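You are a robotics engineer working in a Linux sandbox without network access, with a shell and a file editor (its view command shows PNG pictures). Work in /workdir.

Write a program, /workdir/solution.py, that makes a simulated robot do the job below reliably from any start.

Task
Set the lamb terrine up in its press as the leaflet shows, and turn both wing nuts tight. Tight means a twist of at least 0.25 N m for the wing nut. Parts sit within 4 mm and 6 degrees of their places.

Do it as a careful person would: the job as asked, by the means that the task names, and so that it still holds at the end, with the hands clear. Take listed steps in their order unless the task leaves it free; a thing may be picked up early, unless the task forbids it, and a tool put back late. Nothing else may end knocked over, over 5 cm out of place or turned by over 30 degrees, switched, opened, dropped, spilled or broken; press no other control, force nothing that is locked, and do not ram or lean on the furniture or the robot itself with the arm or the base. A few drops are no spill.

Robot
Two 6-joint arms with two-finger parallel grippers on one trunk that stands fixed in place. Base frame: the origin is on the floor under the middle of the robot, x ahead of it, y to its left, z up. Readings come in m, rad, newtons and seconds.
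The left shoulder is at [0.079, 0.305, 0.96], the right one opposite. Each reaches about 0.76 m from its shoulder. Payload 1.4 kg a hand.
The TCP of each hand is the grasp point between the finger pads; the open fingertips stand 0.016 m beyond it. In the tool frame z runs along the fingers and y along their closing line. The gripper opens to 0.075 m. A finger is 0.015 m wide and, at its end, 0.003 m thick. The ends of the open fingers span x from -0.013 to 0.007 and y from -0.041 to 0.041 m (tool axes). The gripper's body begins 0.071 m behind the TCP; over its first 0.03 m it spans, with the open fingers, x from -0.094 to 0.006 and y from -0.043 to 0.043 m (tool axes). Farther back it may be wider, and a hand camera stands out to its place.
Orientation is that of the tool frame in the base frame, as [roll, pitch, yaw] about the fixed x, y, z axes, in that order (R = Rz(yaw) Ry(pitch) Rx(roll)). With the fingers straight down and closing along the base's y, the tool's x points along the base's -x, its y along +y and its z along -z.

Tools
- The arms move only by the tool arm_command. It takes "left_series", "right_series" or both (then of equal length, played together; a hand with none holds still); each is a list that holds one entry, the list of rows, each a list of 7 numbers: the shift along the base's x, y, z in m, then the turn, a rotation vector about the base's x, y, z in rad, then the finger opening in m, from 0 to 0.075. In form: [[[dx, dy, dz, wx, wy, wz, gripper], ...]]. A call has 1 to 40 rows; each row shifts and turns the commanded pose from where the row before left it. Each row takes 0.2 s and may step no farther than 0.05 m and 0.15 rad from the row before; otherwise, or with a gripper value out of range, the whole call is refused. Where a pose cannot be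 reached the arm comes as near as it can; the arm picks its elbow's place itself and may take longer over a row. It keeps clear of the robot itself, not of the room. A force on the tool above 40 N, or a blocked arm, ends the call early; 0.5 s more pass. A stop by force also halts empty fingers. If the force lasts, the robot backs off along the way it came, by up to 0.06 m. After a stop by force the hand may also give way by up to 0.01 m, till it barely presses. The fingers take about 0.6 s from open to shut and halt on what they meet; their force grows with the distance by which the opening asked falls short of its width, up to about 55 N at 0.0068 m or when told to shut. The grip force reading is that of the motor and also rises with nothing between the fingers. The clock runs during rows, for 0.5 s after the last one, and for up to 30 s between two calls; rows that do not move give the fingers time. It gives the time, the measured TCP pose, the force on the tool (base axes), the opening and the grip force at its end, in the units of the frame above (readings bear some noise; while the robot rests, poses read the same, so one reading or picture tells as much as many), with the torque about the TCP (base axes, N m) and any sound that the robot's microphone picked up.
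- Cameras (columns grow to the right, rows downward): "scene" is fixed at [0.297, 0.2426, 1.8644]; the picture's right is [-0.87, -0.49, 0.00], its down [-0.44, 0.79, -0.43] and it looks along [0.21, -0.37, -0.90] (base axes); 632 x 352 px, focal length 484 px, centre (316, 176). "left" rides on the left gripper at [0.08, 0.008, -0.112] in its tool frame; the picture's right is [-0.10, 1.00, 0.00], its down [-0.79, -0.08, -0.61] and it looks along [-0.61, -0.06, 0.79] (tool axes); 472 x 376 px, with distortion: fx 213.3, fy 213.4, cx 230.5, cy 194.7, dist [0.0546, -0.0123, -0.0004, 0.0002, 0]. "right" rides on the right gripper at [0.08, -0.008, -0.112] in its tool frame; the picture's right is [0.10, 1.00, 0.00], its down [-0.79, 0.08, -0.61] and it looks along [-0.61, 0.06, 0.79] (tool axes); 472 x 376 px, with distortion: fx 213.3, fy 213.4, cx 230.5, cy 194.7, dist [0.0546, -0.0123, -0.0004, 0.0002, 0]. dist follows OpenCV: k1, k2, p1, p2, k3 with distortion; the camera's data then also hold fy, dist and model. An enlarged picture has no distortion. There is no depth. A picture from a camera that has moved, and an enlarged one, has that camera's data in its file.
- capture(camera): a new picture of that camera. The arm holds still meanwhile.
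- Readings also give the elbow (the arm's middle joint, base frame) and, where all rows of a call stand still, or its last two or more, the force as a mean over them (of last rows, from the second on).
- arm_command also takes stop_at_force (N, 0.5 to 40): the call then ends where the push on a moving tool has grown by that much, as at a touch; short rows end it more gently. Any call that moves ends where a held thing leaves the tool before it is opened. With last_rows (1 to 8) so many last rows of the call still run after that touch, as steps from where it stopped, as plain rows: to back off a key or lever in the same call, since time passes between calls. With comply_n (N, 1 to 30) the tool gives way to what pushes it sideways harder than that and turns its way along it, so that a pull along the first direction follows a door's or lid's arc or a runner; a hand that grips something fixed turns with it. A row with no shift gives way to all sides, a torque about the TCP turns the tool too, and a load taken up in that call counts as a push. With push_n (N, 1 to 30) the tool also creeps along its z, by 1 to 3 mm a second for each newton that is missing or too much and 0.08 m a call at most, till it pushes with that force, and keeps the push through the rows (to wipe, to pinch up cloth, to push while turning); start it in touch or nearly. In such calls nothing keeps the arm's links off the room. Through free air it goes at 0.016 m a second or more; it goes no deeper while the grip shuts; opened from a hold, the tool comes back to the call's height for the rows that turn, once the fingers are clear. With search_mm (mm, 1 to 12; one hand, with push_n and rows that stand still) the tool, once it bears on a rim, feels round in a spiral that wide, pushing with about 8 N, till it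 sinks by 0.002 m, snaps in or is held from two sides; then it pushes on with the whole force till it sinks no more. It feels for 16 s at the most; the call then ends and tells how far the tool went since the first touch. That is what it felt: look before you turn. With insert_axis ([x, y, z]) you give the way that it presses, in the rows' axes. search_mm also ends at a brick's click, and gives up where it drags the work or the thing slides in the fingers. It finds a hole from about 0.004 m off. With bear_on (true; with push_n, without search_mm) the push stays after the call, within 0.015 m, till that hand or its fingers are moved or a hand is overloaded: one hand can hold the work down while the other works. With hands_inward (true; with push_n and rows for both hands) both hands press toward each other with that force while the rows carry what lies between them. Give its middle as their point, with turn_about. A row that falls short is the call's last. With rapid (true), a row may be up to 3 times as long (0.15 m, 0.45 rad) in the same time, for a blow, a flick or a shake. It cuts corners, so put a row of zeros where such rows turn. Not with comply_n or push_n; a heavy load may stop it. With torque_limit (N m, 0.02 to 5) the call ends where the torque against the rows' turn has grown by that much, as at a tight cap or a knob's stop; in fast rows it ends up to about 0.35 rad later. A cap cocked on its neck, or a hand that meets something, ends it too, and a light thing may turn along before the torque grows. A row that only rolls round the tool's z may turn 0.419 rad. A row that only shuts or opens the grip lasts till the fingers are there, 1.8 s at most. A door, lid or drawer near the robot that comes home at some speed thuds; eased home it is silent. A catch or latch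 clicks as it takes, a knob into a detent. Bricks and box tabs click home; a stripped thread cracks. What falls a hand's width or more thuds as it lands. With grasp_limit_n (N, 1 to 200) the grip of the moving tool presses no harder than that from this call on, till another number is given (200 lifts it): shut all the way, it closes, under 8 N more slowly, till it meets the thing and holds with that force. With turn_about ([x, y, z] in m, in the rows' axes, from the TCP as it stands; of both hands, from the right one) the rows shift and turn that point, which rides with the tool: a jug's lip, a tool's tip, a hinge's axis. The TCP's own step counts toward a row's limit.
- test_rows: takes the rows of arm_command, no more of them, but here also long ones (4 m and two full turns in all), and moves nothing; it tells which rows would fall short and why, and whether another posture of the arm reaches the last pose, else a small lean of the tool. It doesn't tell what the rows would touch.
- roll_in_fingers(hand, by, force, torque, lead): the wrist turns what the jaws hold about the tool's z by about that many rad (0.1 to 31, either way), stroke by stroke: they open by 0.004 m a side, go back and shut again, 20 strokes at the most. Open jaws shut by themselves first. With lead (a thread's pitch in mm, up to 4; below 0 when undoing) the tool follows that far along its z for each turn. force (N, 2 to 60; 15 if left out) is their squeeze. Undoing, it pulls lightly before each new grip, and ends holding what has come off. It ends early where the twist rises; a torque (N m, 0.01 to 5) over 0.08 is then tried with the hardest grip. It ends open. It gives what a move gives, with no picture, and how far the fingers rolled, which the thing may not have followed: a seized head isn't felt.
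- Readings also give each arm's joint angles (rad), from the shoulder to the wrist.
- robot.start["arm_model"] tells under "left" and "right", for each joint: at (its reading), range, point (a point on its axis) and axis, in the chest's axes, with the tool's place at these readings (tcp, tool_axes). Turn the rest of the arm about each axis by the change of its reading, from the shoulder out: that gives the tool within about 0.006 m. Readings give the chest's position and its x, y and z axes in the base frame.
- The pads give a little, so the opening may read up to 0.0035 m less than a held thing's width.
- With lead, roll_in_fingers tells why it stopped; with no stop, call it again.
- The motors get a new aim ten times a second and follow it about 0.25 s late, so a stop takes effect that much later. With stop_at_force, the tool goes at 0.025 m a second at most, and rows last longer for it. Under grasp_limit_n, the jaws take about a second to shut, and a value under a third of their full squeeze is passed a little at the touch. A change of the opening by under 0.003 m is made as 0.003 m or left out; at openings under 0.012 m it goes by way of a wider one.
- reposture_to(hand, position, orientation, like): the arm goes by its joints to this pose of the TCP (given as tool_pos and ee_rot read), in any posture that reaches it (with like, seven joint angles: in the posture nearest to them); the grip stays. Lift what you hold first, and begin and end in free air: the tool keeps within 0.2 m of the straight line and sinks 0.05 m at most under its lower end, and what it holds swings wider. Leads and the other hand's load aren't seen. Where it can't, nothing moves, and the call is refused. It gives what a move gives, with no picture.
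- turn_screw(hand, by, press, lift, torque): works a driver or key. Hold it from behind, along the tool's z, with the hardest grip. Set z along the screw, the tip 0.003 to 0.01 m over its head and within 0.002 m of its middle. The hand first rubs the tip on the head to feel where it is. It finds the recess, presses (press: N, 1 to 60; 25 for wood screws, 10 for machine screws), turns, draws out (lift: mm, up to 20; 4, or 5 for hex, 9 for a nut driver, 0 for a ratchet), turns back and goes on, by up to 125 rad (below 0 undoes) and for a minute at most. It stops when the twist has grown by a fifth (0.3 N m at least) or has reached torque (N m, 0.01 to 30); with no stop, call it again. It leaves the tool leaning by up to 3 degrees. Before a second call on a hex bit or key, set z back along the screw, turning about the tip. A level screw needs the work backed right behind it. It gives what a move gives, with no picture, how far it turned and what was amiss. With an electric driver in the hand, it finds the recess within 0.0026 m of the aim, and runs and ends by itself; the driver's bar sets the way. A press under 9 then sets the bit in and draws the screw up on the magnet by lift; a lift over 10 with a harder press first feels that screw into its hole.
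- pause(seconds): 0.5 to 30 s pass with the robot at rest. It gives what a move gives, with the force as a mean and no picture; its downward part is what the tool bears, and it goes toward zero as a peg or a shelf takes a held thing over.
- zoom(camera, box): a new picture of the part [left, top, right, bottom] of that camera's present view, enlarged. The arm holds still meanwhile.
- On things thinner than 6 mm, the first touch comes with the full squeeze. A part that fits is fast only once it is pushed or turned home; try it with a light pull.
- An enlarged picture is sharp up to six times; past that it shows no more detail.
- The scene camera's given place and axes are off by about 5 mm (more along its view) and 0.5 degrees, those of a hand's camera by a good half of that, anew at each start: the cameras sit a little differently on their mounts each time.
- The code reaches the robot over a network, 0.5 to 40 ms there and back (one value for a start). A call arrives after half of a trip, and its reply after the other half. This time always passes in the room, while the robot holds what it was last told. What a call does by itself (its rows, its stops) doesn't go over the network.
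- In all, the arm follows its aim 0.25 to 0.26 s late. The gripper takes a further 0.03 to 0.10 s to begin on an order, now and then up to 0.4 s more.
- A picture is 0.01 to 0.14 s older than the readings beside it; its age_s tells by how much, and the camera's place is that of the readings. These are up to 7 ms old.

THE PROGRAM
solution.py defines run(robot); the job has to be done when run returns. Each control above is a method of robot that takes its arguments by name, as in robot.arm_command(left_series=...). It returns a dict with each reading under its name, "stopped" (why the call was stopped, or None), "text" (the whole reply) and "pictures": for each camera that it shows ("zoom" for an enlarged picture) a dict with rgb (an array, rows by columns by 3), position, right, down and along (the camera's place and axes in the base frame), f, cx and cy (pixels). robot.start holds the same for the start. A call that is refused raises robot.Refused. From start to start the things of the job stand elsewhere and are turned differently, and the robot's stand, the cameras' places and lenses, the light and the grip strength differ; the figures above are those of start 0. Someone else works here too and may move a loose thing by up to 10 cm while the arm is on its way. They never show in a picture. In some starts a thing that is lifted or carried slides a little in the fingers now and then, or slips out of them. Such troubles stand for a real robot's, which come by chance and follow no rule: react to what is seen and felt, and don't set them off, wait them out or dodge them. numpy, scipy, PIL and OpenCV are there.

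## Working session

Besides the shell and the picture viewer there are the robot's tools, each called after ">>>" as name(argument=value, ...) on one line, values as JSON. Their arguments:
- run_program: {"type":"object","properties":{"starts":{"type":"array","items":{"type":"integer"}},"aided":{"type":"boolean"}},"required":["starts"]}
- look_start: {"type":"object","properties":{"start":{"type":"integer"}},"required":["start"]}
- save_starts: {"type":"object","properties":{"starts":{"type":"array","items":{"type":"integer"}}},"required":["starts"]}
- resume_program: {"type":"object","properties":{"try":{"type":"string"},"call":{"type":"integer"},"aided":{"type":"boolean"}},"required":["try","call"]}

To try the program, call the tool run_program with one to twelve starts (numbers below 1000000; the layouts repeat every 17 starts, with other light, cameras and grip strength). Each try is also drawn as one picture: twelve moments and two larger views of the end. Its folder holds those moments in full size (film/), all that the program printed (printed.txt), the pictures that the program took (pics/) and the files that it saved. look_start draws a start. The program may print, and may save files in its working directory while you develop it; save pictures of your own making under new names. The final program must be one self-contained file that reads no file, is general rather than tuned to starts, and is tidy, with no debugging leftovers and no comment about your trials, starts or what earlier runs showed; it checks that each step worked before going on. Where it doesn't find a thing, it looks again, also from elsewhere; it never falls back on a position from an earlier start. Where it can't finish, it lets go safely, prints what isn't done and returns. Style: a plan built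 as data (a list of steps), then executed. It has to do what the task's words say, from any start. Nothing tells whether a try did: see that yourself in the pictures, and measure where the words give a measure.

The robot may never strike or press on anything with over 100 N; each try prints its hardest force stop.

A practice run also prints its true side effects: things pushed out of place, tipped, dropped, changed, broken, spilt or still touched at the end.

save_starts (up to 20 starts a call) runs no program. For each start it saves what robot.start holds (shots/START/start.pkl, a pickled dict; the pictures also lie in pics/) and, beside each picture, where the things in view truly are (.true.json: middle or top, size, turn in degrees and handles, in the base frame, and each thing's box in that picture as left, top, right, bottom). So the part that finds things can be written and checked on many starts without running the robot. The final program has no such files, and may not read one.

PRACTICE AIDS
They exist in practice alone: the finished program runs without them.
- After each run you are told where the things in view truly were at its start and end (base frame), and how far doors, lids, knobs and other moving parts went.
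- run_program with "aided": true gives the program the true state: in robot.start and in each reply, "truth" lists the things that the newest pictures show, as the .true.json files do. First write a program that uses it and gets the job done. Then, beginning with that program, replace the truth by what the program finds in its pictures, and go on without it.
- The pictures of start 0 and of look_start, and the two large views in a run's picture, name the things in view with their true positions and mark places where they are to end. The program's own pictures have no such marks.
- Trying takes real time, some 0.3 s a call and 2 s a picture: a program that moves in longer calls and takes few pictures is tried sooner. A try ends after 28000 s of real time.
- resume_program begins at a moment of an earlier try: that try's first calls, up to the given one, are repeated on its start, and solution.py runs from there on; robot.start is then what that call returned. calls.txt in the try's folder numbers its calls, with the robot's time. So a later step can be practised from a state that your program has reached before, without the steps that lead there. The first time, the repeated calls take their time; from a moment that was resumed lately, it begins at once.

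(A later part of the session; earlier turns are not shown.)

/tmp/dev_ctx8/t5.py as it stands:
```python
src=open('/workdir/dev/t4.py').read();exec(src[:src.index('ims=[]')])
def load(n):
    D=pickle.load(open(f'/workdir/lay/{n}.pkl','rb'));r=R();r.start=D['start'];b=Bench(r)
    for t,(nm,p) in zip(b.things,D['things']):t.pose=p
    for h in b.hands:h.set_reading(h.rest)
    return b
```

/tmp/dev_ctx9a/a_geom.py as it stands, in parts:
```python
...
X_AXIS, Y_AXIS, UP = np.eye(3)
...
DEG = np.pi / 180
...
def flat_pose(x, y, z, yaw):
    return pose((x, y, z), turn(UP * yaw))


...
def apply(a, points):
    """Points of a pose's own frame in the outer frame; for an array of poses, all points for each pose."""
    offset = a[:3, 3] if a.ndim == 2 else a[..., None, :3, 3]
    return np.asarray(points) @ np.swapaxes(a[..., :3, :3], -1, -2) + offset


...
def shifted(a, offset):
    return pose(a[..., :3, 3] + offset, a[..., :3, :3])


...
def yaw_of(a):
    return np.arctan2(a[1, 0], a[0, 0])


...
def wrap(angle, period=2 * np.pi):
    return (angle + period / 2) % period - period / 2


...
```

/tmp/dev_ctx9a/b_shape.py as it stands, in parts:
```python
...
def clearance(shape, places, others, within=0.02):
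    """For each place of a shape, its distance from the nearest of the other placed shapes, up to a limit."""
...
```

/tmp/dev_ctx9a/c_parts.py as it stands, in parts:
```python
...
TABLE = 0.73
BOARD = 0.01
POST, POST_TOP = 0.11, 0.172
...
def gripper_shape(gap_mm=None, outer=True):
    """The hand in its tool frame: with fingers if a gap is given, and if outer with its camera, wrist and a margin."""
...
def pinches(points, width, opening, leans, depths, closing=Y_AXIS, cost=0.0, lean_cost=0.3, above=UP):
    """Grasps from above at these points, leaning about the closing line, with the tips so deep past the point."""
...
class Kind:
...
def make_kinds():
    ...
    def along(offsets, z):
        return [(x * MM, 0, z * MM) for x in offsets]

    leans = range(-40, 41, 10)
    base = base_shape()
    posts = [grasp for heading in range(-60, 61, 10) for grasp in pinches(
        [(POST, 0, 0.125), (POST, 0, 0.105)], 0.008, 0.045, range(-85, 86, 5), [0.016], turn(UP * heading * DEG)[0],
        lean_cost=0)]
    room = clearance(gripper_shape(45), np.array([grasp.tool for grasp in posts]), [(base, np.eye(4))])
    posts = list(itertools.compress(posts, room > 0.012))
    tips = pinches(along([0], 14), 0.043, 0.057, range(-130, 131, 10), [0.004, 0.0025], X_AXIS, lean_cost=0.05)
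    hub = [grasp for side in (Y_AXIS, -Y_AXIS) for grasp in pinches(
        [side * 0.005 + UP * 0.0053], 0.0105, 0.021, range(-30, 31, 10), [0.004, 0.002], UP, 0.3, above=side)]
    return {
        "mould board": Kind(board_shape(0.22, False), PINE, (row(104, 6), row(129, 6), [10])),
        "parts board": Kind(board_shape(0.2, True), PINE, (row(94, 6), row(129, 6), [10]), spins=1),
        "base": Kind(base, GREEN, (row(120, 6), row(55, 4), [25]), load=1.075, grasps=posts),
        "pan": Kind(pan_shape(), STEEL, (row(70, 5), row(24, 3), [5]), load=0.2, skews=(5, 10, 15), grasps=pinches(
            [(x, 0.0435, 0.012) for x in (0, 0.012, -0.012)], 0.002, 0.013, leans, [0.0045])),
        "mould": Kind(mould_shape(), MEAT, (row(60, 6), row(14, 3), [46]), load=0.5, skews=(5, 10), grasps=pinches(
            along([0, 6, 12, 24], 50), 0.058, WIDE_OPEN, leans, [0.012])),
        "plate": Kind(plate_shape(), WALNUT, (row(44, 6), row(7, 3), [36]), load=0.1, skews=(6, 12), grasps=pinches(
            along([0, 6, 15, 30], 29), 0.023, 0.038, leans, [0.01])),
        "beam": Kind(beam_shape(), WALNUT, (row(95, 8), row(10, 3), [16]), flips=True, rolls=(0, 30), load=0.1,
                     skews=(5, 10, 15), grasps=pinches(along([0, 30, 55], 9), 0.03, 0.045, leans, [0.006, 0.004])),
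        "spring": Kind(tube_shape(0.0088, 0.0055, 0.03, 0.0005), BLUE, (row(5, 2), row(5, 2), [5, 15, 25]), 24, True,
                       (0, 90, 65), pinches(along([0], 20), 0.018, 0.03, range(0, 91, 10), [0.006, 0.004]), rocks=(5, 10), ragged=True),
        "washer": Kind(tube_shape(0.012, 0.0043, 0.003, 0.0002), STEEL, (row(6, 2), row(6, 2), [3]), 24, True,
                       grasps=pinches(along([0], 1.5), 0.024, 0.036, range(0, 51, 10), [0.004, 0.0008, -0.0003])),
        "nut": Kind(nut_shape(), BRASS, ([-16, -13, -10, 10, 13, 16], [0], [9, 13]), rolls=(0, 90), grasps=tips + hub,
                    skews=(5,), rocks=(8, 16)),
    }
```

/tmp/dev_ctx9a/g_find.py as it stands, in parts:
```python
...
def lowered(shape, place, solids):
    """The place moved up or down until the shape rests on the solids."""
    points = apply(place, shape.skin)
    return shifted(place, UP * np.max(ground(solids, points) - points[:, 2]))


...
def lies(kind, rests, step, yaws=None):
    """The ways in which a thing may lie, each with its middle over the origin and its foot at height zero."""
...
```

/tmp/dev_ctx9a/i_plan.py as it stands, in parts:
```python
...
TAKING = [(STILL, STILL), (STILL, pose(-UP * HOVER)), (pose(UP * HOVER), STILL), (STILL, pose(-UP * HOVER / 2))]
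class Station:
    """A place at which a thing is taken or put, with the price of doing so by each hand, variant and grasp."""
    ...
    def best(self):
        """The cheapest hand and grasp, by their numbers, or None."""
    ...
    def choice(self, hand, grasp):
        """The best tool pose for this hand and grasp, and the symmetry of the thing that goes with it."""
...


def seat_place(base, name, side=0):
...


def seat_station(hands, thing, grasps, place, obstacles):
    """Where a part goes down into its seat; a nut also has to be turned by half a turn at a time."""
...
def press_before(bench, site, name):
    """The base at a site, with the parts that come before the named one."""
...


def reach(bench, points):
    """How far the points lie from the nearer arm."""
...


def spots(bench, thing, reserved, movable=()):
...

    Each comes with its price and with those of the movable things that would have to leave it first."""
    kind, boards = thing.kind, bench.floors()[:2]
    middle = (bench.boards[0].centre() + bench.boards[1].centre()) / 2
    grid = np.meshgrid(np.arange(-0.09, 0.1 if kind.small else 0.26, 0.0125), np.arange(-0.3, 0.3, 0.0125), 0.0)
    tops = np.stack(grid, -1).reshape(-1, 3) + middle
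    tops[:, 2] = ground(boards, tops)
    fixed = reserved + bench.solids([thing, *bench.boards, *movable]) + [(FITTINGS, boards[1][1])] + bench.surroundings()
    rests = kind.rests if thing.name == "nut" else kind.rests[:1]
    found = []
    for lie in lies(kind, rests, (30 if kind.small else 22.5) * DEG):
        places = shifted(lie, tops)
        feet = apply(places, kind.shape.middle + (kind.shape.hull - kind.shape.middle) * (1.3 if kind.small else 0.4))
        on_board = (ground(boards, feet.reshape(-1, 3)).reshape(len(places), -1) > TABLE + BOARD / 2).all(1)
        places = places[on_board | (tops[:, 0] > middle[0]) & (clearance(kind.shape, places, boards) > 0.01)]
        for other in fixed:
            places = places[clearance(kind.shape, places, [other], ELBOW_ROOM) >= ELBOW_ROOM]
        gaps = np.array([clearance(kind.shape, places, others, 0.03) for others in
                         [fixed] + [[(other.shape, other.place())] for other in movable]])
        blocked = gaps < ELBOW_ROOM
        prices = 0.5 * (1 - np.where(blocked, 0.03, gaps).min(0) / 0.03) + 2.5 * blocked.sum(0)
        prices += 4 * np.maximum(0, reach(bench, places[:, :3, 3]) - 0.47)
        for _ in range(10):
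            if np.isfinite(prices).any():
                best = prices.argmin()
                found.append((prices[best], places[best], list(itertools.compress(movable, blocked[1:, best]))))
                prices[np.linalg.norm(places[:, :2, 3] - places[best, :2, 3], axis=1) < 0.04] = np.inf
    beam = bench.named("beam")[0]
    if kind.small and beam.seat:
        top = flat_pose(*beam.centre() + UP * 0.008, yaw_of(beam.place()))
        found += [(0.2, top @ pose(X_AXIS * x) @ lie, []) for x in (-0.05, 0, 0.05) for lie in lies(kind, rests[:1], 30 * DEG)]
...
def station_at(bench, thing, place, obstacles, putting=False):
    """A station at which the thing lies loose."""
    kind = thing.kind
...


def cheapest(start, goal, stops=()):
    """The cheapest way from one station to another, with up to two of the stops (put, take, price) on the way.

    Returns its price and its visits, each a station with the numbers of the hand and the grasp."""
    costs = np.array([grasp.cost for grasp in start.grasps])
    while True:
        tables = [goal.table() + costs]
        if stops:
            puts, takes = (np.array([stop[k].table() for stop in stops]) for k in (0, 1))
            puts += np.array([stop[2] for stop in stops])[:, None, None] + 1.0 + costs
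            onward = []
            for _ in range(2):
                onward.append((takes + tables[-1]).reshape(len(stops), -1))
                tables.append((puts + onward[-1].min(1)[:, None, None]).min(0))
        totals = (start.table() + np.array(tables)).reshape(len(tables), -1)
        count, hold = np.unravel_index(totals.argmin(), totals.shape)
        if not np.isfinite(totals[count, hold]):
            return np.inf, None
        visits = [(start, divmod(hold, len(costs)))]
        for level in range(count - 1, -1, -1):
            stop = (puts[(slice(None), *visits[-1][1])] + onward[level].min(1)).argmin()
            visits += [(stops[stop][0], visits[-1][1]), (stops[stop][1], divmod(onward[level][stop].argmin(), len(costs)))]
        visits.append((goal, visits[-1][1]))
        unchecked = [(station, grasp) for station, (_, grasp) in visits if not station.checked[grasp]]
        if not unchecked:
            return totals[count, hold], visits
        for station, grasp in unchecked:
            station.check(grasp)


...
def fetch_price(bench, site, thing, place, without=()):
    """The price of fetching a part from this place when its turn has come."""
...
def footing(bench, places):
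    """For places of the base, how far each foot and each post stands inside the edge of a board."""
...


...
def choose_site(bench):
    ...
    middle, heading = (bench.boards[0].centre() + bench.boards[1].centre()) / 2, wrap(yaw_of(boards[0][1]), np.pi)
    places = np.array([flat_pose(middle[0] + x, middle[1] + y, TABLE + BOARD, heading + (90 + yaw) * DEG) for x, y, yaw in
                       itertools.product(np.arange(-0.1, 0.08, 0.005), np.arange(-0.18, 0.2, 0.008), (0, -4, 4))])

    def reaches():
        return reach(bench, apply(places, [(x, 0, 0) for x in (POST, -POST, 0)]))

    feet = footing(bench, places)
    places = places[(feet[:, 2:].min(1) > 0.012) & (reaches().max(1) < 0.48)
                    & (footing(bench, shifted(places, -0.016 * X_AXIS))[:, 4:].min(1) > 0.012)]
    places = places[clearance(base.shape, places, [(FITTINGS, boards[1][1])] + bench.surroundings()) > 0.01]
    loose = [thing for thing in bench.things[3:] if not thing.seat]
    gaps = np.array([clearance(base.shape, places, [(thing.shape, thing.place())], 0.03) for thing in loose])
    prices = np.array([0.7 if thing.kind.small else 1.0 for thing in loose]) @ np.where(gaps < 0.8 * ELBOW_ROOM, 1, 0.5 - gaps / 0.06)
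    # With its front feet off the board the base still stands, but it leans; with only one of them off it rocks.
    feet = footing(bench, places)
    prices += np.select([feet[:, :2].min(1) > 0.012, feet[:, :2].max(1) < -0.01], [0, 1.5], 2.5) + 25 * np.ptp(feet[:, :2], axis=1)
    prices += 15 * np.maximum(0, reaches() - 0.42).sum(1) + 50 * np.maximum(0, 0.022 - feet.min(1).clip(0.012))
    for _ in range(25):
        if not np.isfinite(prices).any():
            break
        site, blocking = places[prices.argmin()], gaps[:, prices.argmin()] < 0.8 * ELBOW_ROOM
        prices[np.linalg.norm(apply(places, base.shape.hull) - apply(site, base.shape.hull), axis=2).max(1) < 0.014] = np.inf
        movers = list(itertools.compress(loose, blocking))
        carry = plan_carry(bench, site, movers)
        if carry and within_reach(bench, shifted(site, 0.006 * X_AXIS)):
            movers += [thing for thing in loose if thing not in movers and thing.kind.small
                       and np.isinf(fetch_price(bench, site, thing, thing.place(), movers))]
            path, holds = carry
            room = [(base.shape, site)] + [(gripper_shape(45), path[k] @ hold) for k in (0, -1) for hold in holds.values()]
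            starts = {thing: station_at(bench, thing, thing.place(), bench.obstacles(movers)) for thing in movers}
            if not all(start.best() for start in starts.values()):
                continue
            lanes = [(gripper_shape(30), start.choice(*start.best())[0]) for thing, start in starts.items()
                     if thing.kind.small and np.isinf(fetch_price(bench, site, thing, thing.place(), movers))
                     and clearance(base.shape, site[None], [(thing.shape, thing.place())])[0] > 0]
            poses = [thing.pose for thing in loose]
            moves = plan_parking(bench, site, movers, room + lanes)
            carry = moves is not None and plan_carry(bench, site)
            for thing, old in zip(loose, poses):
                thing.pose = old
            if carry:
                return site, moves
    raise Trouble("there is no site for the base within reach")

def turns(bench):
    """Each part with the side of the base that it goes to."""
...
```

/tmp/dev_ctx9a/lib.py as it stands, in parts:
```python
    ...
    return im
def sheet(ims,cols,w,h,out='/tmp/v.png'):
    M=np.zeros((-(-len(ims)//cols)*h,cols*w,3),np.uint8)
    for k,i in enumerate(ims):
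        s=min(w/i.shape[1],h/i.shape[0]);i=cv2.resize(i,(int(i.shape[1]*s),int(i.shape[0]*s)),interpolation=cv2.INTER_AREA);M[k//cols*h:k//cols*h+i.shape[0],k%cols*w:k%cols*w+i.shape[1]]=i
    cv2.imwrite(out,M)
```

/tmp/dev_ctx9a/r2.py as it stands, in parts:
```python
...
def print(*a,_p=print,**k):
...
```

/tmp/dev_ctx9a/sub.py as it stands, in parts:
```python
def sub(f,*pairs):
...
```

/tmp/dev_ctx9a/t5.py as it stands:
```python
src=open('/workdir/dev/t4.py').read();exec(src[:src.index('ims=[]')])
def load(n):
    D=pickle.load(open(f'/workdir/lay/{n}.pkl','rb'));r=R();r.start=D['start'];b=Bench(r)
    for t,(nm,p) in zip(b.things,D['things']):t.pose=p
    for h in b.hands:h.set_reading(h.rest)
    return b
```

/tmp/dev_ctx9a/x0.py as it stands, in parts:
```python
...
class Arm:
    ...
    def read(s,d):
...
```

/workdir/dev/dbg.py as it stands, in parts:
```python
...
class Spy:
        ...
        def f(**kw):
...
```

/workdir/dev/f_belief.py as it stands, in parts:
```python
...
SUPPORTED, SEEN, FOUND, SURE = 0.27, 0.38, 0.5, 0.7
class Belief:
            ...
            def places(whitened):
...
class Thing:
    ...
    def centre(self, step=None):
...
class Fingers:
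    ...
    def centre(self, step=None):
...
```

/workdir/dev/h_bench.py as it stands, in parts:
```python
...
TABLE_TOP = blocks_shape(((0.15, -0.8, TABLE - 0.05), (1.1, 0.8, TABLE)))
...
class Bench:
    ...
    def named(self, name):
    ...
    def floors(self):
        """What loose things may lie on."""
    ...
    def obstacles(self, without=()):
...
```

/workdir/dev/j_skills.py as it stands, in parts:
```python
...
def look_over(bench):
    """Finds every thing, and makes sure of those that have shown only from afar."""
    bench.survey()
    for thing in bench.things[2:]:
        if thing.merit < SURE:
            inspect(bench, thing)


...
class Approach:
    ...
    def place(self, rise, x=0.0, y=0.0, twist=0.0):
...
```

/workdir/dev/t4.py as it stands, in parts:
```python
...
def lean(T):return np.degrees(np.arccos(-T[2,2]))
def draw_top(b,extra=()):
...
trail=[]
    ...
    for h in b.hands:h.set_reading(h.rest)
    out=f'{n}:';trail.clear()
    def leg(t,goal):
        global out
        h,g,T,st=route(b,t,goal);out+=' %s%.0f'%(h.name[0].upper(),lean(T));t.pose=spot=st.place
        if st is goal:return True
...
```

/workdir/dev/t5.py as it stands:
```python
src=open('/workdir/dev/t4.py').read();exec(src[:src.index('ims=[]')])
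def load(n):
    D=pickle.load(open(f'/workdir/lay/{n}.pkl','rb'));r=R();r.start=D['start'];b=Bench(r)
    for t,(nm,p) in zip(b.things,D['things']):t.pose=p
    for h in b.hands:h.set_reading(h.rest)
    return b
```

```bash
cd /workdir/dev; export OMP_NUM_THREADS=1 OPENBLAS_NUM_THREADS=1; cat > t8.py <<'E'
exec(open('/workdir/dev/t5.py').read())
b=load(11);h=b.hands[0];print(h.chain.foot,h.chain.links,np.degrees(h.chain.limits))
obs=[(TABLE_TOP,np.eye(4))]
def maxreach(kind,lie,grasps=None,skews=None):
    lo,hi=.45,.78;res=None
    for _ in range(7):
        r=(lo+hi)/2;place=shifted(lie,[h.chain.foot[0]+r,h.chain.foot[1],TABLE])
        st=Station([h],kind,grasps or kind.grasps,place,TAKING,obs,kind.skews if skews is None else skews)
        x=st.best()
        if x:lo=r;res=st.choice(*x)[0]
        else:hi=r
    return lo,res
for name in ('spring','nut','washer'):
    k=b.named(name)[0].kind
    for rest in k.rests[:2]:
        out=''
        for lie in lies(k,[rest],15*DEG,np.arange(0,181 if name=='nut' else 91,15)*DEG if (rest[2,2]<.9 or name=='nut') else [0]):
            r,T=maxreach(k,lie);out+=' %.0f(%.0f)'%(r*1e3,lean(T))
        print(name,round(rest[2,2]),out)
E
python t8.py
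```

```text
[0.06  0.3   0.919] [[ 0.02   0.     0.041]
 [-0.    -0.     0.264]
 [ 0.245  0.     0.06 ]
 [ 0.     0.    -0.074]
 [ 0.     0.     0.   ]
 [-0.044  0.    -0.166]] [[-173.  148.]
 [ -88.  118.]
 [ -88.   85.]
 [-178.   -2.]
 [ -88.   88.]
 [-118.  118.]]
spring 1  692(50)
spring 0  522(10) 545(20) 602(40) 618(40) 641(40) 656(40) 659(40)
nut 1  543(11) 576(50) 625(40) 659(50) 682(50) 692(50) 692(50) 692(50) 682(50) 659(50) 625(40) 576(50) 543(11)
nut 0  612(30) 615(30) 615(30) 612(40) 633(40) 646(40) 651(40) 646(40) 633(40) 612(40) 615(30) 615(30) 612(30)
washer 1  532(0)
```

```bash
cd /workdir/dev; export OMP_NUM_THREADS=1 OPENBLAS_NUM_THREADS=1; cat lib.py; cat > t9.py <<'E'
exec(open('/workdir/dev/t5.py').read())
ims=[]
for n in range(17):
    b=load(n);out=f'{n:2d} bx {b.boards[0].centre()[0]:.3f}'
    for t in b.things[7:]:
        if t.name=='washer':continue
        p=t.place();c=t.centre();f=min(b.hands,key=lambda h:np.linalg.norm((c-h.chain.foot)[:2])).chain.foot
        ax=p[:3,2];rel=wrap(np.arctan2(ax[1],ax[0])-np.arctan2(*(c-f)[1::-1]),np.pi)/DEG
        ok=station_at(b,t,p,b.obstacles([t])).best() is not None
        ok2=station_at(b,t,p,[(TABLE_TOP,np.eye(4))]+b.floors()[:2]).best() is not None
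        out+=' | %s r%.0f t%.0f rel%.0f z%.0f %s'%(t.name[:3],reach(b,c)*1e3,np.degrees(np.arccos(abs(ax[2]))),rel,c[2]*1e3,'' if ok else 'NO' if not ok2 else 'BLK')
    print(out)
    if n in(0,4,5,6,9,11,16):
        im=draw_top(b);cv2.putText(im,str(n),(5,65),0,.9,(0,0,0),2);ims.append(im)
ims.append(ims[0]*0)
cv2.imwrite('/tmp/v.png',np.vstack([np.hstack(ims[:4]),np.hstack(ims[4:8])]))
E
python t9.py
```

```text
import glob,pickle,time,sys,os
for f in sorted(glob.glob('/workdir/dev/[a-m]_*.py')):exec(compile(open(f).read(),f,'exec'))
np.set_printoptions(precision=3,suppress=True,linewidth=190)
TN={'press base':'base','drip pan':'pan','terrine mould':'mould','pressing plate':'plate','press beam':'beam','mould board':'mould board','press parts board':'parts board','press spring':'spring','thick washer':'washer','wing nut':'nut'}
def draw(v,cs,k=1,im=None,col=(0,0,255)):
    if im is None:im=cv2.resize(v.rgb[...,::-1],None,fx=k,fy=k,interpolation=cv2.INTER_CUBIC)
    for c in cs:
        for u in (c.pixels+.5)*k-.5:cv2.circle(im,(int(u[0]*16),int(u[1]*16)),12,col,-1,cv2.LINE_AA,4)
    return im
def sheet(ims,cols,w,h,out='/tmp/v.png'):
    M=np.zeros((-(-len(ims)//cols)*h,cols*w,3),np.uint8)
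    for k,i in enumerate(ims):
        s=min(w/i.shape[1],h/i.shape[0]);i=cv2.resize(i,(int(i.shape[1]*s),int(i.shape[0]*s)),interpolation=cv2.INTER_AREA);M[k//cols*h:k//cols*h+i.shape[0],k%cols*w:k%cols*w+i.shape[1]]=i
    cv2.imwrite(out,M)
 0 bx 0.515 | spr r587 t0 rel-34 z745  | spr r448 t0 rel-75 z755  | nut r395 t89 rel49 z748  | nut r392 t89 rel-49 z739 
 1 bx 0.410 | spr r384 t0 rel-69 z755  | spr r535 t0 rel-73 z755  | nut r308 t89 rel-68 z748  | nut r340 t90 rel-71 z748 
 2 bx 0.415 | spr r387 t4 rel80 z771  | spr r441 t47 rel52 z746  | nut r279 t86 rel70 z741  | nut r331 t89 rel14 z748 
 3 bx 0.357 | spr r454 t0 rel50 z755  | spr r373 t0 rel56 z755  | nut r351 t0 rel61 z740  | nut r387 t89 rel-8 z748 
 4 bx 0.414 | spr r392 t0 rel-32 z755  | spr r374 t0 rel29 z755  | nut r312 t90 rel66 z748  | nut r250 t87 rel-22 z732 NO
 5 bx 0.365 | spr r530 t0 rel-1 z745  | spr r408 t0 rel9 z755  | nut r349 t0 rel89 z740  | nut r207 t89 rel69 z736 NO
 6 bx 0.525 | spr r616 t0 rel-16 z745  | spr r509 t0 rel-17 z755  | nut r453 t90 rel-15 z748  | nut r374 t88 rel86 z739 
 7 bx 0.463 | spr r591 t0 rel-1 z745  | spr r502 t0 rel-79 z755  | nut r427 t88 rel40 z748  | nut r537 t88 rel-11 z738 
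 8 bx 0.405 | spr r448 t75 rel36 z752  | spr r517 t69 rel-6 z744  | nut r377 t90 rel-36 z748  | nut r368 t88 rel-58 z740 
 9 bx 0.518 | spr r634 t73 rel-13 z743  | spr r534 t0 rel-70 z755  | nut r416 t89 rel1 z748  | nut r381 t83 rel-21 z748 
10 bx 0.415 | spr r547 t73 rel-58 z743  | spr r456 t0 rel-40 z745  | nut r401 t88 rel-43 z740  | nut r337 t87 rel-63 z748 
11 bx 0.505 | spr r632 t79 rel-29 z741 NO | spr r647 t0 rel17 z745  | nut r436 t86 rel20 z740  | nut r475 t84 rel-40 z748 
12 bx 0.372 | spr r424 t0 rel-41 z755  | spr r458 t0 rel14 z745  | nut r312 t89 rel18 z748  | nut r258 t90 rel20 z747 
13 bx 0.413 | spr r496 t1 rel11 z755  | spr r530 t76 rel-62 z744  | nut r507 t88 rel-22 z737  | nut r385 t90 rel-37 z748 
14 bx 0.482 | spr r609 t74 rel45 z741  | spr r500 t0 rel17 z745  | nut r380 t89 rel-25 z748  | nut r393 t88 rel17 z748 
15 bx 0.478 | spr r447 t1 rel-64 z755  | spr r430 t1 rel-21 z755  | nut r371 t89 rel3 z748  | nut r355 t89 rel-13 z747 
16 bx 0.410 | spr r492 t0 rel67 z756  | spr r523 t87 rel9 z737 NO | nut r414 t89 rel-34 z748  | nut r266 t88 rel70 z738 
```

View /tmp/v.png

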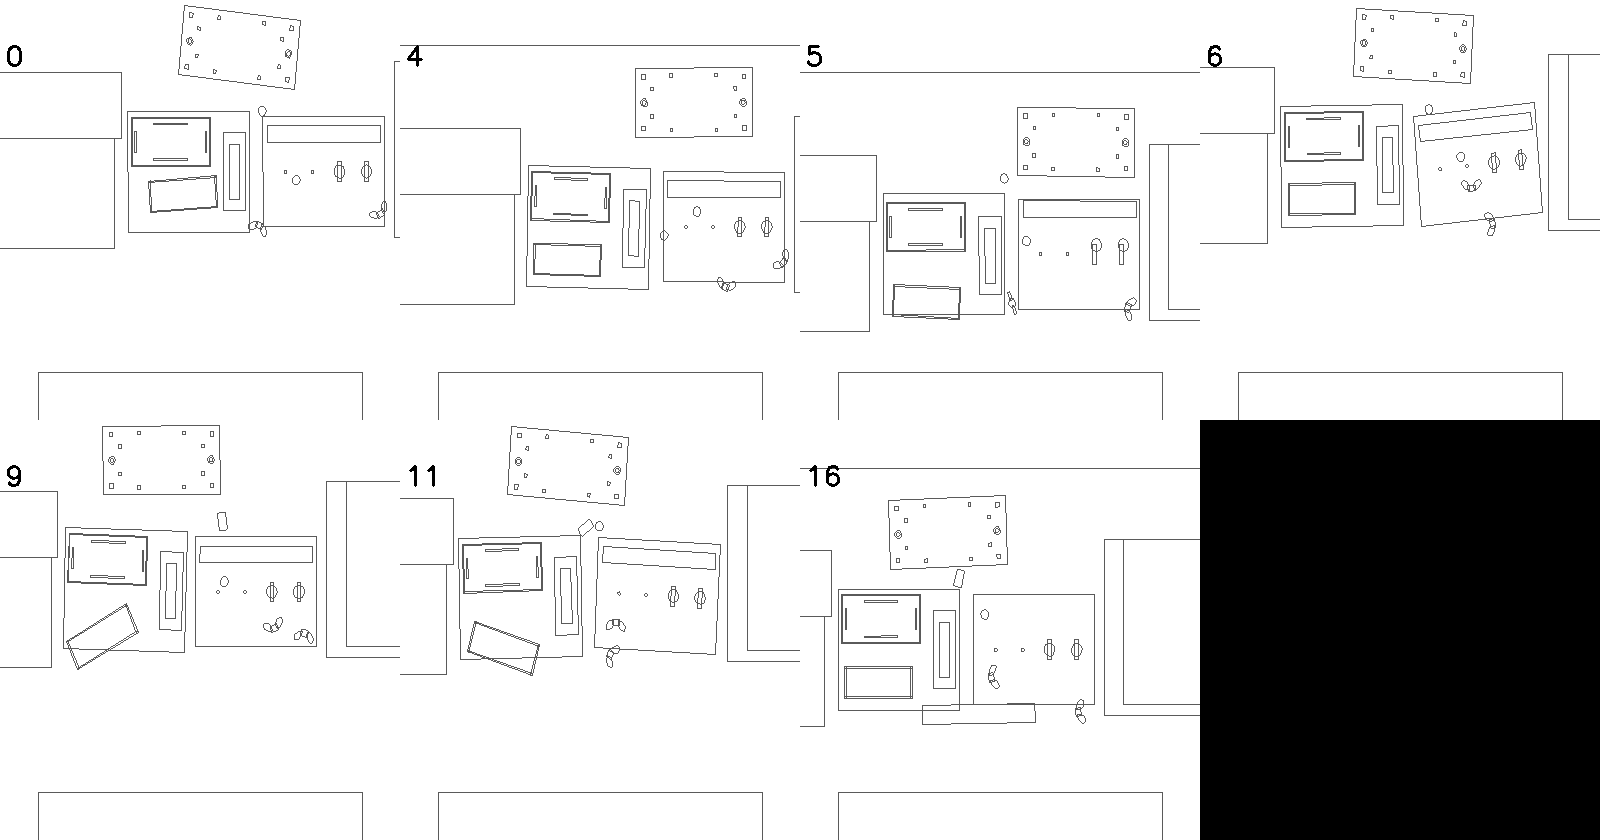

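```bash
cd /workdir; python -c "
import cv2,numpy as np
ims=[cv2.imread(f'shots/{n}/pics/000_scene.png') for n in (6,11,0,5)]
cv2.imwrite('/tmp/w.png',np.vstack([np.hstack(ims[:2]),np.hstack(ims[2:])]))"; ls shots/6/pics
```

```text
000_left.json
000_left.png
000_left.true.json
000_right.json
000_right.png
000_right.true.json
000_scene.json
000_scene.png
000_scene.true.json
```

View /tmp/w.png

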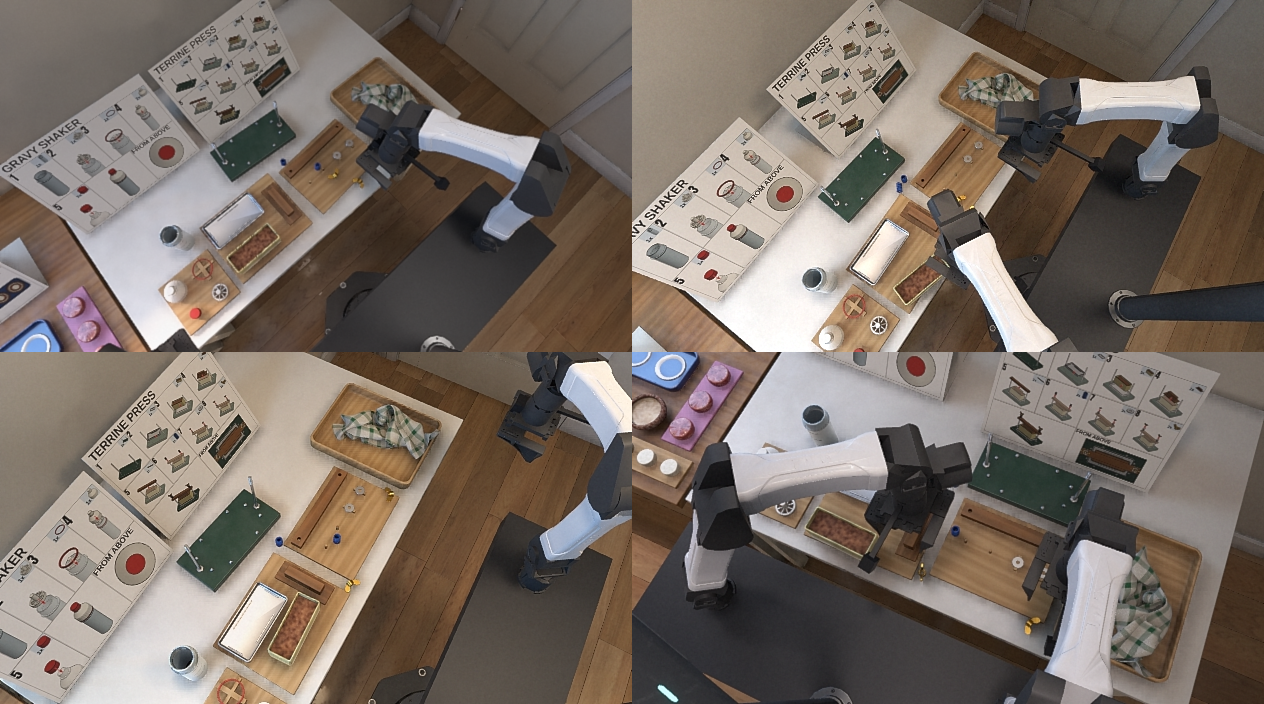

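```bash
cd /workdir/dev; export OMP_NUM_THREADS=1 OPENBLAS_NUM_THREADS=1; cat > t8.py <<'E'
exec(open('/workdir/dev/t5.py').read())
b=load(6)
for t in b.boards:print(t.centre(),yaw_of(t.place())/DEG)
for y in (0.16,0.12,0.08,0.04,0,-0.04,-0.08,-0.12,-0.16):
  out='y %.2f'%y
  for yaw in (0,8*np.sign(y)):
    fails=[]
    for x in np.arange(.43,.52,.005):
        site=flat_pose(x,y,TABLE+BOARD,(90+yaw)*DEG)
        fails=[t.name+str(s) for t,s in turns(b) if not seat_station(b.hands,t,t.kind.grasps,seat_place(site,t.name,s),press_before(b,site,t.name)).best()]
        if fails:break
    out+='  | yaw %d: fails at %.3f %s reach %s foot %s'%(yaw,x,fails,reach(b,apply(site,[(v,0,0) for v in (POST,-POST,0)])),(footing(b,site[None])[0]*1e3).round())
  print(out)
E
time python t8.py
```

```text
[0.525 0.129 0.735] 0.7217054782550472
[ 0.528 -0.174  0.743] 5.2286887832430615
y 0.16  | yaw 0: fails at 0.435 ['nut-1'] reach [0.376 0.451 0.401] foot [-26. -28.  -9.  55.  -8.  19.]  | yaw 8: fails at 0.430 ['nut-1'] reach [0.356 0.459 0.396] foot [-46. -17. -15.  62.  -7.  29.]
y 0.12  | yaw 0: fails at 0.430 ['nut-1'] reach [0.377 0.47  0.412] foot [-31. -34.  31.  15.  16.  13.]  | yaw 8: fails at 0.430 ['nut-1'] reach [0.362 0.482 0.412] foot [-46. -18.  25.  22.   1.  18.]
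y 0.08  | yaw 0: fails at 0.430 ['nut-1'] reach [0.386 0.458 0.431] foot [-32. -32.  62. -11.  15. -17.]  | yaw 8: fails at 0.430 ['nut-1'] reach [0.372 0.471 0.431] foot [-47. -16.  46. -17.   0. -17.]
y 0.04  | yaw 0: fails at 0.450 ['nut-1'] reach [0.418 0.453 0.469] foot [-12. -15.  82.  31.  35.  24.]  | yaw 8: fails at 0.435 ['nut-1'] reach [0.39  0.454 0.457] foot [-42. -15.  51.  23.   5.  23.]
y 0.00  | yaw 0: fails at 0.470 ['nut1', 'nut-1'] reach [0.452 0.452 0.508] foot [  7.   1. 101.  72.  54.  48.]  | yaw 0: fails at 0.470 ['nut1', 'nut-1'] reach [0.452 0.452 0.508] foot [  7.   1. 101.  72.  54.  48.]
y -0.04  | yaw 0: fails at 0.450 ['nut1'] reach [0.453 0.418 0.469] foot [-13. -23.  79.  71.  34.  24.]  | yaw -8: fails at 0.435 ['nut1'] reach [0.454 0.39  0.457] foot [-12. -52.  71.  40.  34.  -6.]
y -0.08  | yaw 0: fails at 0.430 ['nut1'] reach [0.458 0.386 0.431] foot [-34. -46.  39.  47.  13.   1.]  | yaw -8: fails at 0.430 ['nut1'] reach [0.471 0.372 0.431] foot [-18. -61.  31.  31.  29. -14.]
y -0.12  | yaw 0: fails at 0.430 ['nut1'] reach [0.47  0.377 0.412] foot [-34. -50.  -1.  44.  -2.  -3.]  | yaw -8: fails at 0.430 ['nut1'] reach [0.482 0.362 0.412] foot [-18. -64.  -9.  27.  -4. -18.]
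y -0.16  | yaw 0: fails at 0.435 ['nut1'] reach [0.451 0.377 0.401] foot [-28. -48.   5.  42.   3.  -1.]  | yaw -8: fails at 0.430 ['nut1'] reach [0.459 0.356 0.396] foot [-17. -68.  14.  24.   5. -22.]
real	0m11.496s
user	0m11.308s
sys	0m0.142s
```

```bash
cd /workdir/dev; cat f_belief.py | sed -n 60,211p; cat k_nuts.py
```

```text
        things, supports = list(things), {}
        while things:
            slacks = [thing.slack(eye.place()[:3, 3]) for thing in things]
            twists = []
            for k, thing in enumerate(things):
                own = np.zeros((6, 6 * len(things)))
                own[:, 6 * k:6 * k + 6] = twist_about(thing.centre()) @ slacks[k]
                twists.append(twist_about(back[:3, 3], back[:3, :3]) @ np.c_[(thing.twists() - eye.twists()) @ root, own])

            def places(whitened):
                step, own_steps = root @ whitened[:size], map(np.dot, slacks, whitened[size:].reshape(-1, 6))
                camera = inverse(eye.place(step))
                return [camera @ nudged(t.place(step), own, t.centre(step)) for t, own in zip(things, own_steps)]

            whitened, information, contours = fit_edges(view, [t.shape for t in things], places, twists, covers, self.random)
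            seen = {thing: thing.support(contour, place) for thing, contour, place in zip(things, contours, places(whitened))
                    if len(contour.index) >= 8}
            supports.update(seen)
            doubtful = [thing for thing in seen if seen[thing] < SUPPORTED]
            if not doubtful:
                self.covariance = root @ np.linalg.inv(information)[:size, :size] @ root.T
                self.correct(root @ whitened[:size])
                break
            doubtful = [thing for thing in doubtful if thing not in wanted] or doubtful
            things = [thing for thing in seen if thing not in doubtful]
        return supports


class Thing:
    """A thing of the job. Its pose is kept in the base frame, or in the tool frame of the hand that holds it."""

    def __init__(self, name, kind, belief):
        self.name, self.kind, self.shape = name, kind, kind.shape
        self.pose = self.hand = self.grasp = self.seat = None
        # How well it showed when it was found; 1 once a hand's camera has borne it out.
        self.merit, self.inspected, self.wound = 0.0, False, 0.0
        belief.add(self, np.zeros(6))

    def own_pose(self, step):
        return self.pose if step is None else nudged(self.pose, step[self.slot], apply(self.pose, self.shape.middle))

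    def place(self, step=None):
        return self.hand.place(step) @ self.own_pose(step) if self.hand else self.own_pose(step)

    def centre(self, step=None):
        return apply(self.place(step), self.shape.middle)

    def own_twists(self):
        return twist_about(self.centre(), self.hand.place()[:3, :3] if self.hand else np.eye(3))

    def twists(self):
        return self.belief.rows(self, self.own_twists()) + (self.hand.twists() if self.hand else 0)

    def correct(self, step):
        if self.pose is not None:
            self.pose = self.own_pose(step)

    def loosen(self, spread, about=None):
        """Allows for a chance move: a shift, and a turn about the thing's middle or another of its points."""
        lever = ORIGIN if about is None else self.pose[:3, :3] @ (about - self.shape.middle)
        self.belief.loosen(self.belief.rows(self, (twist_about(lever) * spread).T).T)

    def set(self, place, spread, eye=None):
        """Forgets where the thing was: it is at this place, as seen by this eye."""
        self.hand, self.pose, self.inspected = None, place, False
        self.belief.redefine(self, np.linalg.solve(self.own_twists(), eye.twists()) if eye else 0)
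        self.loosen(spread)

    def grip(self, hand, grasp):
        """The fingers have shut on the thing, and brought it midway between them and square to their pads."""
        own = inverse(hand.place()) @ self.place()
        pinch, closing = apply(own, grasp.point), own[:3, :3] @ grasp.tool[:3, 1]
        self.pose = nudged(own, np.r_[-pinch * Y_AXIS, turn_vector(align(closing, Y_AXIS))], pinch)
        self.hand, self.grasp, hand.held = hand, grasp, self
        self.belief.redefine(self, 0)
        self.loosen(spread_of((1.5, 0.3, 1.5), 2.5 if self.kind.small else (2, 3, 1)), grasp.point)

    def hold(self):
        """The grasp as it is now."""
        return Grasp(inverse(self.pose), self.grasp.point, self.grasp.width, self.grasp.opening, 0.0)

    def release(self):
        """The thing stays where the hand has brought it."""
        place, twists = self.place(), self.twists()
        self.hand.held, self.hand.load = None, 0.0
        self.hand, self.pose = None, place
        self.belief.redefine(self, np.linalg.solve(self.own_twists(), twists))

    def slack(self, eye):
        """The ways in which the thing may seem off in one view alone, as no model of a shape is exact."""
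        ray, axis = unit(self.centre() - eye), self.place()[:3, 2]
        across = unit(np.cross(ray, axis))
        return block_diag(*(np.c_[first, across, np.cross(first, across)] for first in (ray, axis))) * self.kind.slack

    def support(self, contour, place):
        return self.kind.support(contour, place)


class Fingers:
    """A hand's own fingers, as something for its camera to see."""

    def __init__(self, hand):
        self.shape, self.place, self.twists = gripper_shape(round(hand.gap / MM, 1), False), hand.place, hand.twists

    def centre(self, step=None):
        return self.place(step)[:3, 3]

    def slack(self, eye):
        return np.diag(spread_of(0.15, 0.05))

    def support(self, contour, place):
        return contour.support()


class Camera:
    """A camera that is fixed in the room or rides on a hand, some way off its reported pose."""

    def __init__(self, name, picture, belief, hand=None):
        self.name, self.hand = name, hand
        self.lens = picture
        self.pose = self.mount = inverse(hand.read) @ camera_pose(picture) if hand else camera_pose(picture)
        self.cast = np.zeros(2)
        belief.add(self, spread_of(2.5, 0.35) if hand else spread_of(7, 0.5))

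    def place(self, step=None):
        own = self.pose if step is None else nudged(self.pose, step[self.slot])
        return self.hand.place(step) @ own if self.hand else own

    def twists(self):
        axes = self.hand.place()[:3, :3] if self.hand else np.eye(3)
        return self.belief.rows(self, twist_about(self.place()[:3, 3], axes)) + (self.hand.twists() if self.hand else 0)

    def correct(self, step):
        self.pose = nudged(self.pose, step[self.slot])

    def pixels(self, points):
        """Where the points lie in this camera's plain picture."""
        points = apply(inverse(self.place()), points)
        flat = np.clip(points[:, :2] / np.maximum(points[:, 2:], 0.02), -1.5, 1.5)
        first, second = (0, 0) if self.lens.get("dist") is None else self.lens["dist"][:2]
        square = np.sum(flat ** 2, 1, keepdims=True)
        return flat * (1 + first * square + second * square ** 2) * self.lens["f"] + [self.lens["cx"], self.lens["cy"]]

    def box(self, points):
        """The box to enlarge so as to show these points."""
        size = np.array(self.lens["rgb"].shape[1::-1])
        pixels = np.clip(self.pixels(points), 0, size)
        half = size / 2 * np.clip(np.max(np.ptp(pixels, axis=0) / size), 1 / 6, 1)
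        middle = np.clip((pixels.min(0) + pixels.max(0)) / 2, half, size - half)
        return [int(round(edge)) for edge in np.r_[middle - half, middle + half]]


# ---------------------------------------------------------------- the wing nuts

# The thread's pitch, and how far a nut goes down on it until it meets its washer.
PITCH, THREAD = 1.25 * MM, 0.0078
TWIST = 0.45
WING_GRIPS = pinches([UP * 0.014], 0.043, 0.066, range(-30, 31, 10), [0.011], X_AXIS, lean_cost=0.05)


def height_of(nut):
    """How far a nut stands over its washer, going by the angle that it has been wound down."""
    return THREAD - PITCH * nut.wound / (2 * np.pi)


def on_post(bench, nut):
    """The pose that a nut has on its post."""
    seat = seat_place(bench.base.place(), "nut", *nut.seat)
    return seat @ flat_pose(0, 0, max(height_of(nut), -MM), yaw_of(inverse(seat) @ nut.place()))


def screwed(place, angle):
    """The pose of a nut after it has been turned down its thread by this angle."""
    return place @ flat_pose(0, 0, -PITCH * angle / (2 * np.pi), -angle)


def wind(bench, hand, place, hold, angle, step, **options):
    """Moves a hand along with a nut that turns from this place. Returns whether the torque has stopped it."""
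    angles = np.linspace(0, angle, int(abs(angle) / step) + 2)[1:]
    tools = np.array([screwed(place, turned_by) @ hold for turned_by in angles])
    stopped = bench.send({hand: (hand.exact(tools), hand.opening)}, **options)
    if stopped and "torque" not in stopped:
        raise Trouble(f"a turn was stopped: {stopped}")
    return bool(stopped)


def look_at_nut(bench, nut, camera):
    """Finds the heading of a nut that is on its post."""
    expected = on_post(bench, nut)
    for doubt, wanted in ((1, FOUND), (3, SEEN)):
        nut.set(expected, spread_of((0.2, 0.2, 0.7 * doubt), (0.7, 0.7, 5 * doubt)), bench.base)
        if bench.look(camera, nut, nut.centre() + 0.035 * STAR) >= wanted:
            return
        camera.hand.loosen(2)
    view = bench.enlarge(camera, nut.centre() + 0.035 * STAR, 0.006)
    for heading in HEADINGS[1:]:
        nut.set(expected @ heading, spread_of((0.2, 0.2, 1), (0.7, 0.7, 8)), bench.base)
        if bench.observe(view, camera, [nut]).get(nut, 0.0) >= FOUND:
            return
    raise Trouble("the nut doesn't show on its post")


def start_nut(bench, nut, side):
    """Sets the held nut on its post and turns it until a light pull shows that the thread has it."""
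    hand = nut.hand
    for _ in range(5):
        way = Approach(bench, nut, side)
        way.line_up()
        way.aim()
        if way.feel_in(way.entry - 0.002) or way.offsets()[0] < way.entry + 0.001:
            bench.bear([hand], -0.3)
            wind(bench, hand, nut.place(), inverse(nut.pose), np.pi, 0.08, torque_limit=TWIST)
            height = way.offsets()[0]
            bench.bear([hand], 0.7)
            if way.offsets()[0] < height + 0.004:
                nut.seat, nut.wound = (side,), np.pi
                bench.bear([hand], 0.0)
                let_go(bench, hand)
                return look_at_nut(bench, nut, hand.camera)
        hand.load = nut.kind.load
        lift(bench, nut)
    raise Trouble("the thread doesn't take the nut")


def turn_nut(bench, nut, strokes):
    """Turns a nut by so many half turns at most. Returns whether it has withstood the twist without going on."""
    station = seat_station(bench.hands, nut, WING_GRIPS, seat_place(bench.base.place(), "nut", *nut.seat),
                           bench.obstacles([nut]))
    if not station.best():
        raise Trouble("no hand can turn the nut")
    hand, grip = bench.hands[station.best()[0]], WING_GRIPS[station.best()[1]]
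    sweep = station.choice(*station.best())[1] @ turned(UP * -np.pi / 2)

    def swept(place):
        """How far a pose of the nut is turned back from the middle of the wrist's sweep."""
        return yaw_of(inverse(bench.base.place() @ sweep) @ place)

    def wrist():
        return swept(hand.place() @ inverse(grip.tool))

    def nut_near(angle):
        """Of the nut's two like poses, the one that is nearer to this angle of the sweep."""
        place = on_post(bench, nut)
        return place @ turned(UP * np.pi * round((angle - swept(place)) / np.pi))

    bench.retire(bench.other(hand))
    bench.set_fingers({hand: grip.opening})
    bench.travel(hand, backed(nut_near(0.12) @ grip.tool, HOVER))
    bench.look(hand.camera, bench.base)
    look_at_nut(bench, nut, hand.camera)
    bench.slide({hand: nut_near(wrist()) @ grip.tool})
    for _ in range(strokes):
        back = swept(nut_near(0.12)) - wrist()
        if abs(back) > 0.3:
            wind(bench, hand, screwed(nut_near(0.12), back), grip.tool, -back, 0.14)
            bench.recover_aim(hand, 1.5 * FRICTION)
        look_at_nut(bench, nut, hand.camera)
        place = nut_near(wrist())
        bench.settle({hand: place @ grip.tool}, 1.5 * MM, 3)
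        bench.set_fingers({hand: 0})
        if not hand.holds(grip.width):
            raise Trouble("the fingers missed the nut's wings")
        try:
            stopped = wind(bench, hand, place, grip.tool, max(swept(place) + np.pi / 2, 0.4), 0.1, torque_limit=TWIST)
        finally:
            angle = swept(place) - wrist()
            nut.pose, nut.wound = screwed(place, angle), nut.wound + angle
        bench.bear([hand], 0.0)
        bench.set_fingers({hand: grip.opening})
        if stopped:
            break
    bench.slide({hand: backed(hand.place(), HOVER)})
    return stopped and angle < 0.5


def run_down(bench):
    """Winds each nut down to a turn or so over its washer."""
    for nut in bench.named("nut"):
        strokes = int(2 * height_of(nut) / PITCH) - 1
        if strokes > 0:
            turn_nut(bench, nut, strokes)
    bench.finished.add(run_down)


def tighten(bench):
    """Gives the nuts half a turn each, the higher one first, so that the beam stays level, until neither goes on."""
    for _ in range(12):
        if all([turn_nut(bench, nut, 1) for nut in sorted(bench.named("nut"), key=height_of, reverse=True)]):
            return bench.finished.add(tighten)
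```

```bash
cd /workdir/dev; export OMP_NUM_THREADS=1 OPENBLAS_NUM_THREADS=1; cp -r /workdir/dev /tmp/dev_ctx10a; cat > /tmp/e.py <<'E'
exec(open('/workdir/dev/sub.py').read())
sub('c_parts.py','''    hub = [grasp''','''    coils = pinches(along([0], 20), 0.018, 0.03, range(0, 91, 10), [0.006, 0.004])
    ends = pinches(along([0], 15), 0.03, 0.044, [0], [0.004, 0.001], UP, 0.8, above=Y_AXIS)
    hub = [grasp''',
'''(0, 90, 65), pinches(along([0], 20), 0.018, 0.03, range(0, 91, 10), [0.006, 0.004]), rocks=(5, 10), ragged=True),''',
'''(0, 90, 65), coils + ends, skews=(10,), rocks=(5, 10), ragged=True),''')
sub('i_plan.py','''    rests = kind.rests if thing.name == "nut" else kind.rests[:1]
''','''    rests = kind.rests[:1 + kind.small]
''',
'''        prices += 4 * np.maximum(0, reach(bench, places[:, :3, 3]) - 0.47)
''','''        prices += 4 * np.maximum(0, reach(bench, places[:, :3, 3]) - 0.47) + 1.5 * (kind.round and lie[2, 2] < 0.5)
''',
'''(reaches().max(1) < 0.48)''','''(reaches() < [0.465, 0.465, 0.52]).all(1)''',
'''    prices += 15 * np.maximum(0, reaches() - 0.42).sum(1) +''','''    prices += np.maximum(0, reaches() - 0.42) @ [15, 15, 8] +''',
'''            movers += [thing for thing in loose if thing not in movers and thing.kind.small
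                       and np.isinf(fetch_price(bench, site, thing, thing.place(), movers))]
''','''            shut_in = [thing for thing in loose if thing not in movers and thing.kind.small
                       and np.isinf(fetch_price(bench, site, thing, thing.place(), movers)) and can_take(bench, thing, movers)]
            movers += shut_in
''',
'''            starts = {thing: station_at(bench, thing, thing.place(), bench.obstacles(movers)) for thing in movers}
            if not all(start.best() for start in starts.values()):
                continue
            lanes = [(gripper_shape(30), start.choice(*start.best())[0]) for thing, start in starts.items()
                     if thing.kind.small and np.isinf(fetch_price(bench, site, thing, thing.place(), movers))
                     and clearance(base.shape, site[None], [(thing.shape, thing.place())])[0] > 0]
''','''            if not all(can_take(bench, thing, movers) for thing in movers):
                continue
            starts = [station_at(bench, thing, thing.place(), bench.obstacles(movers)) for thing in shut_in]
            lanes = [(gripper_shape(30), start.choice(*start.best())[0]) for start in starts]
''',
'''def cheapest(start''','''def can_take(bench, thing, without=()):
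    return station_at(bench, thing, thing.place(), bench.obstacles([thing, *without])).best() is not None


def cheapest(start''')
sub('j_skills.py','''        if thing.merit < SURE:
''','''        if thing.merit < SURE or thing.kind.small and not (thing.seat or thing.inspected or can_take(bench, thing)):
''','''    """Finds every thing, and makes sure of those that have shown only from afar."""''','''    """Finds every thing, and makes sure of those that have shown only from afar or seem to offer no grasp."""''')
sub('t4.py','''    out=f'{n}:';trail.clear()
''','''    out=f'{n}:';trail.clear()
    for t in b.things[7:]:
        if not can_take(b,t):t.pose=lowered(t.shape,t.pose,b.floors());out+=' low '+t.name+str(can_take(b,t))
''')
E
python /tmp/e.py; grep -n "def lay" -A3 h_bench.py >/dev/null; bash /tmp/run4.sh 0,4,6,9 5,11,16
```

```text
0: site 0.445 0.015 4 (9s) | park mould R30 | park plate R40 | park nut R3 | carry 65 [80, 70] | pan L20 | mould R10 | plate R40 | beam R21 | spring R40 | spring R10 | washer R39 | washer R10 | nut R9>beam L10 | nut R10>beam R20 ccCrCrCrccCRPCC 19s
4: low nutTrue site 0.369 0.031 -1 (9s) | park mould R10 | park pan L0 | park plate R30 | carry 100 [65, 55] | pan L0 | mould R0 | plate R20 | beam R10 | spring R40 | spring R10 | washer R34 | washer R5 | nut R10>beam L10 | nut R16>beam R10 CRPCC 18s
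6: !!!! there is no site for the base within reach  0s
9: site 0.436 0.177 -1 (6s) | park mould L10 | park plate R40 | carry 100 [70, 80] | pan L10 | mould L10 | plate R40 | beam R11>up L20 | spring R47>beam L10 | spring R30 | washer L42 | washer R30 | nut R9>beam L10 | nut R7>lie R10>beam L10 CRPCC 42s
5: low nutTrue site 0.400 0.123 -4 (8s) | park pan L2 | park plate R0 | carry 75 [60, 40] | pan L0 | mould L0 | plate R30 | beam R30 | spring L20 | spring R20 | washer R0>up L0 | washer R0 | nut L30 | nut R18>beam L10 CRPCC 20s
11: site 0.426 0.181 1 (6s) | park mould L40 | park plate R40 | carry 65 [70, 75] | pan L10 | mould L22 | plate R40 | beam R30>up L40 | spring L41 | spring R40 | washer L50 | washer R30 | nut R32>lie R10>beam L10 | nut L36>beam L10 CrCrCRPCC 43s
16: low springTrue site 0.410 0.223 0 (78s) | park mould L30 | park pan L30 | park nut R30 | park plate L0 | park spring L33 | carry 95 [55, 70] | pan L33 | mould L20 | plate L0 | beam L15 | spring L20 | spring R20 | washer L20 | washer R29 | nut L40 | nut R4>lie R10>beam L10 CRPCC 99s
```

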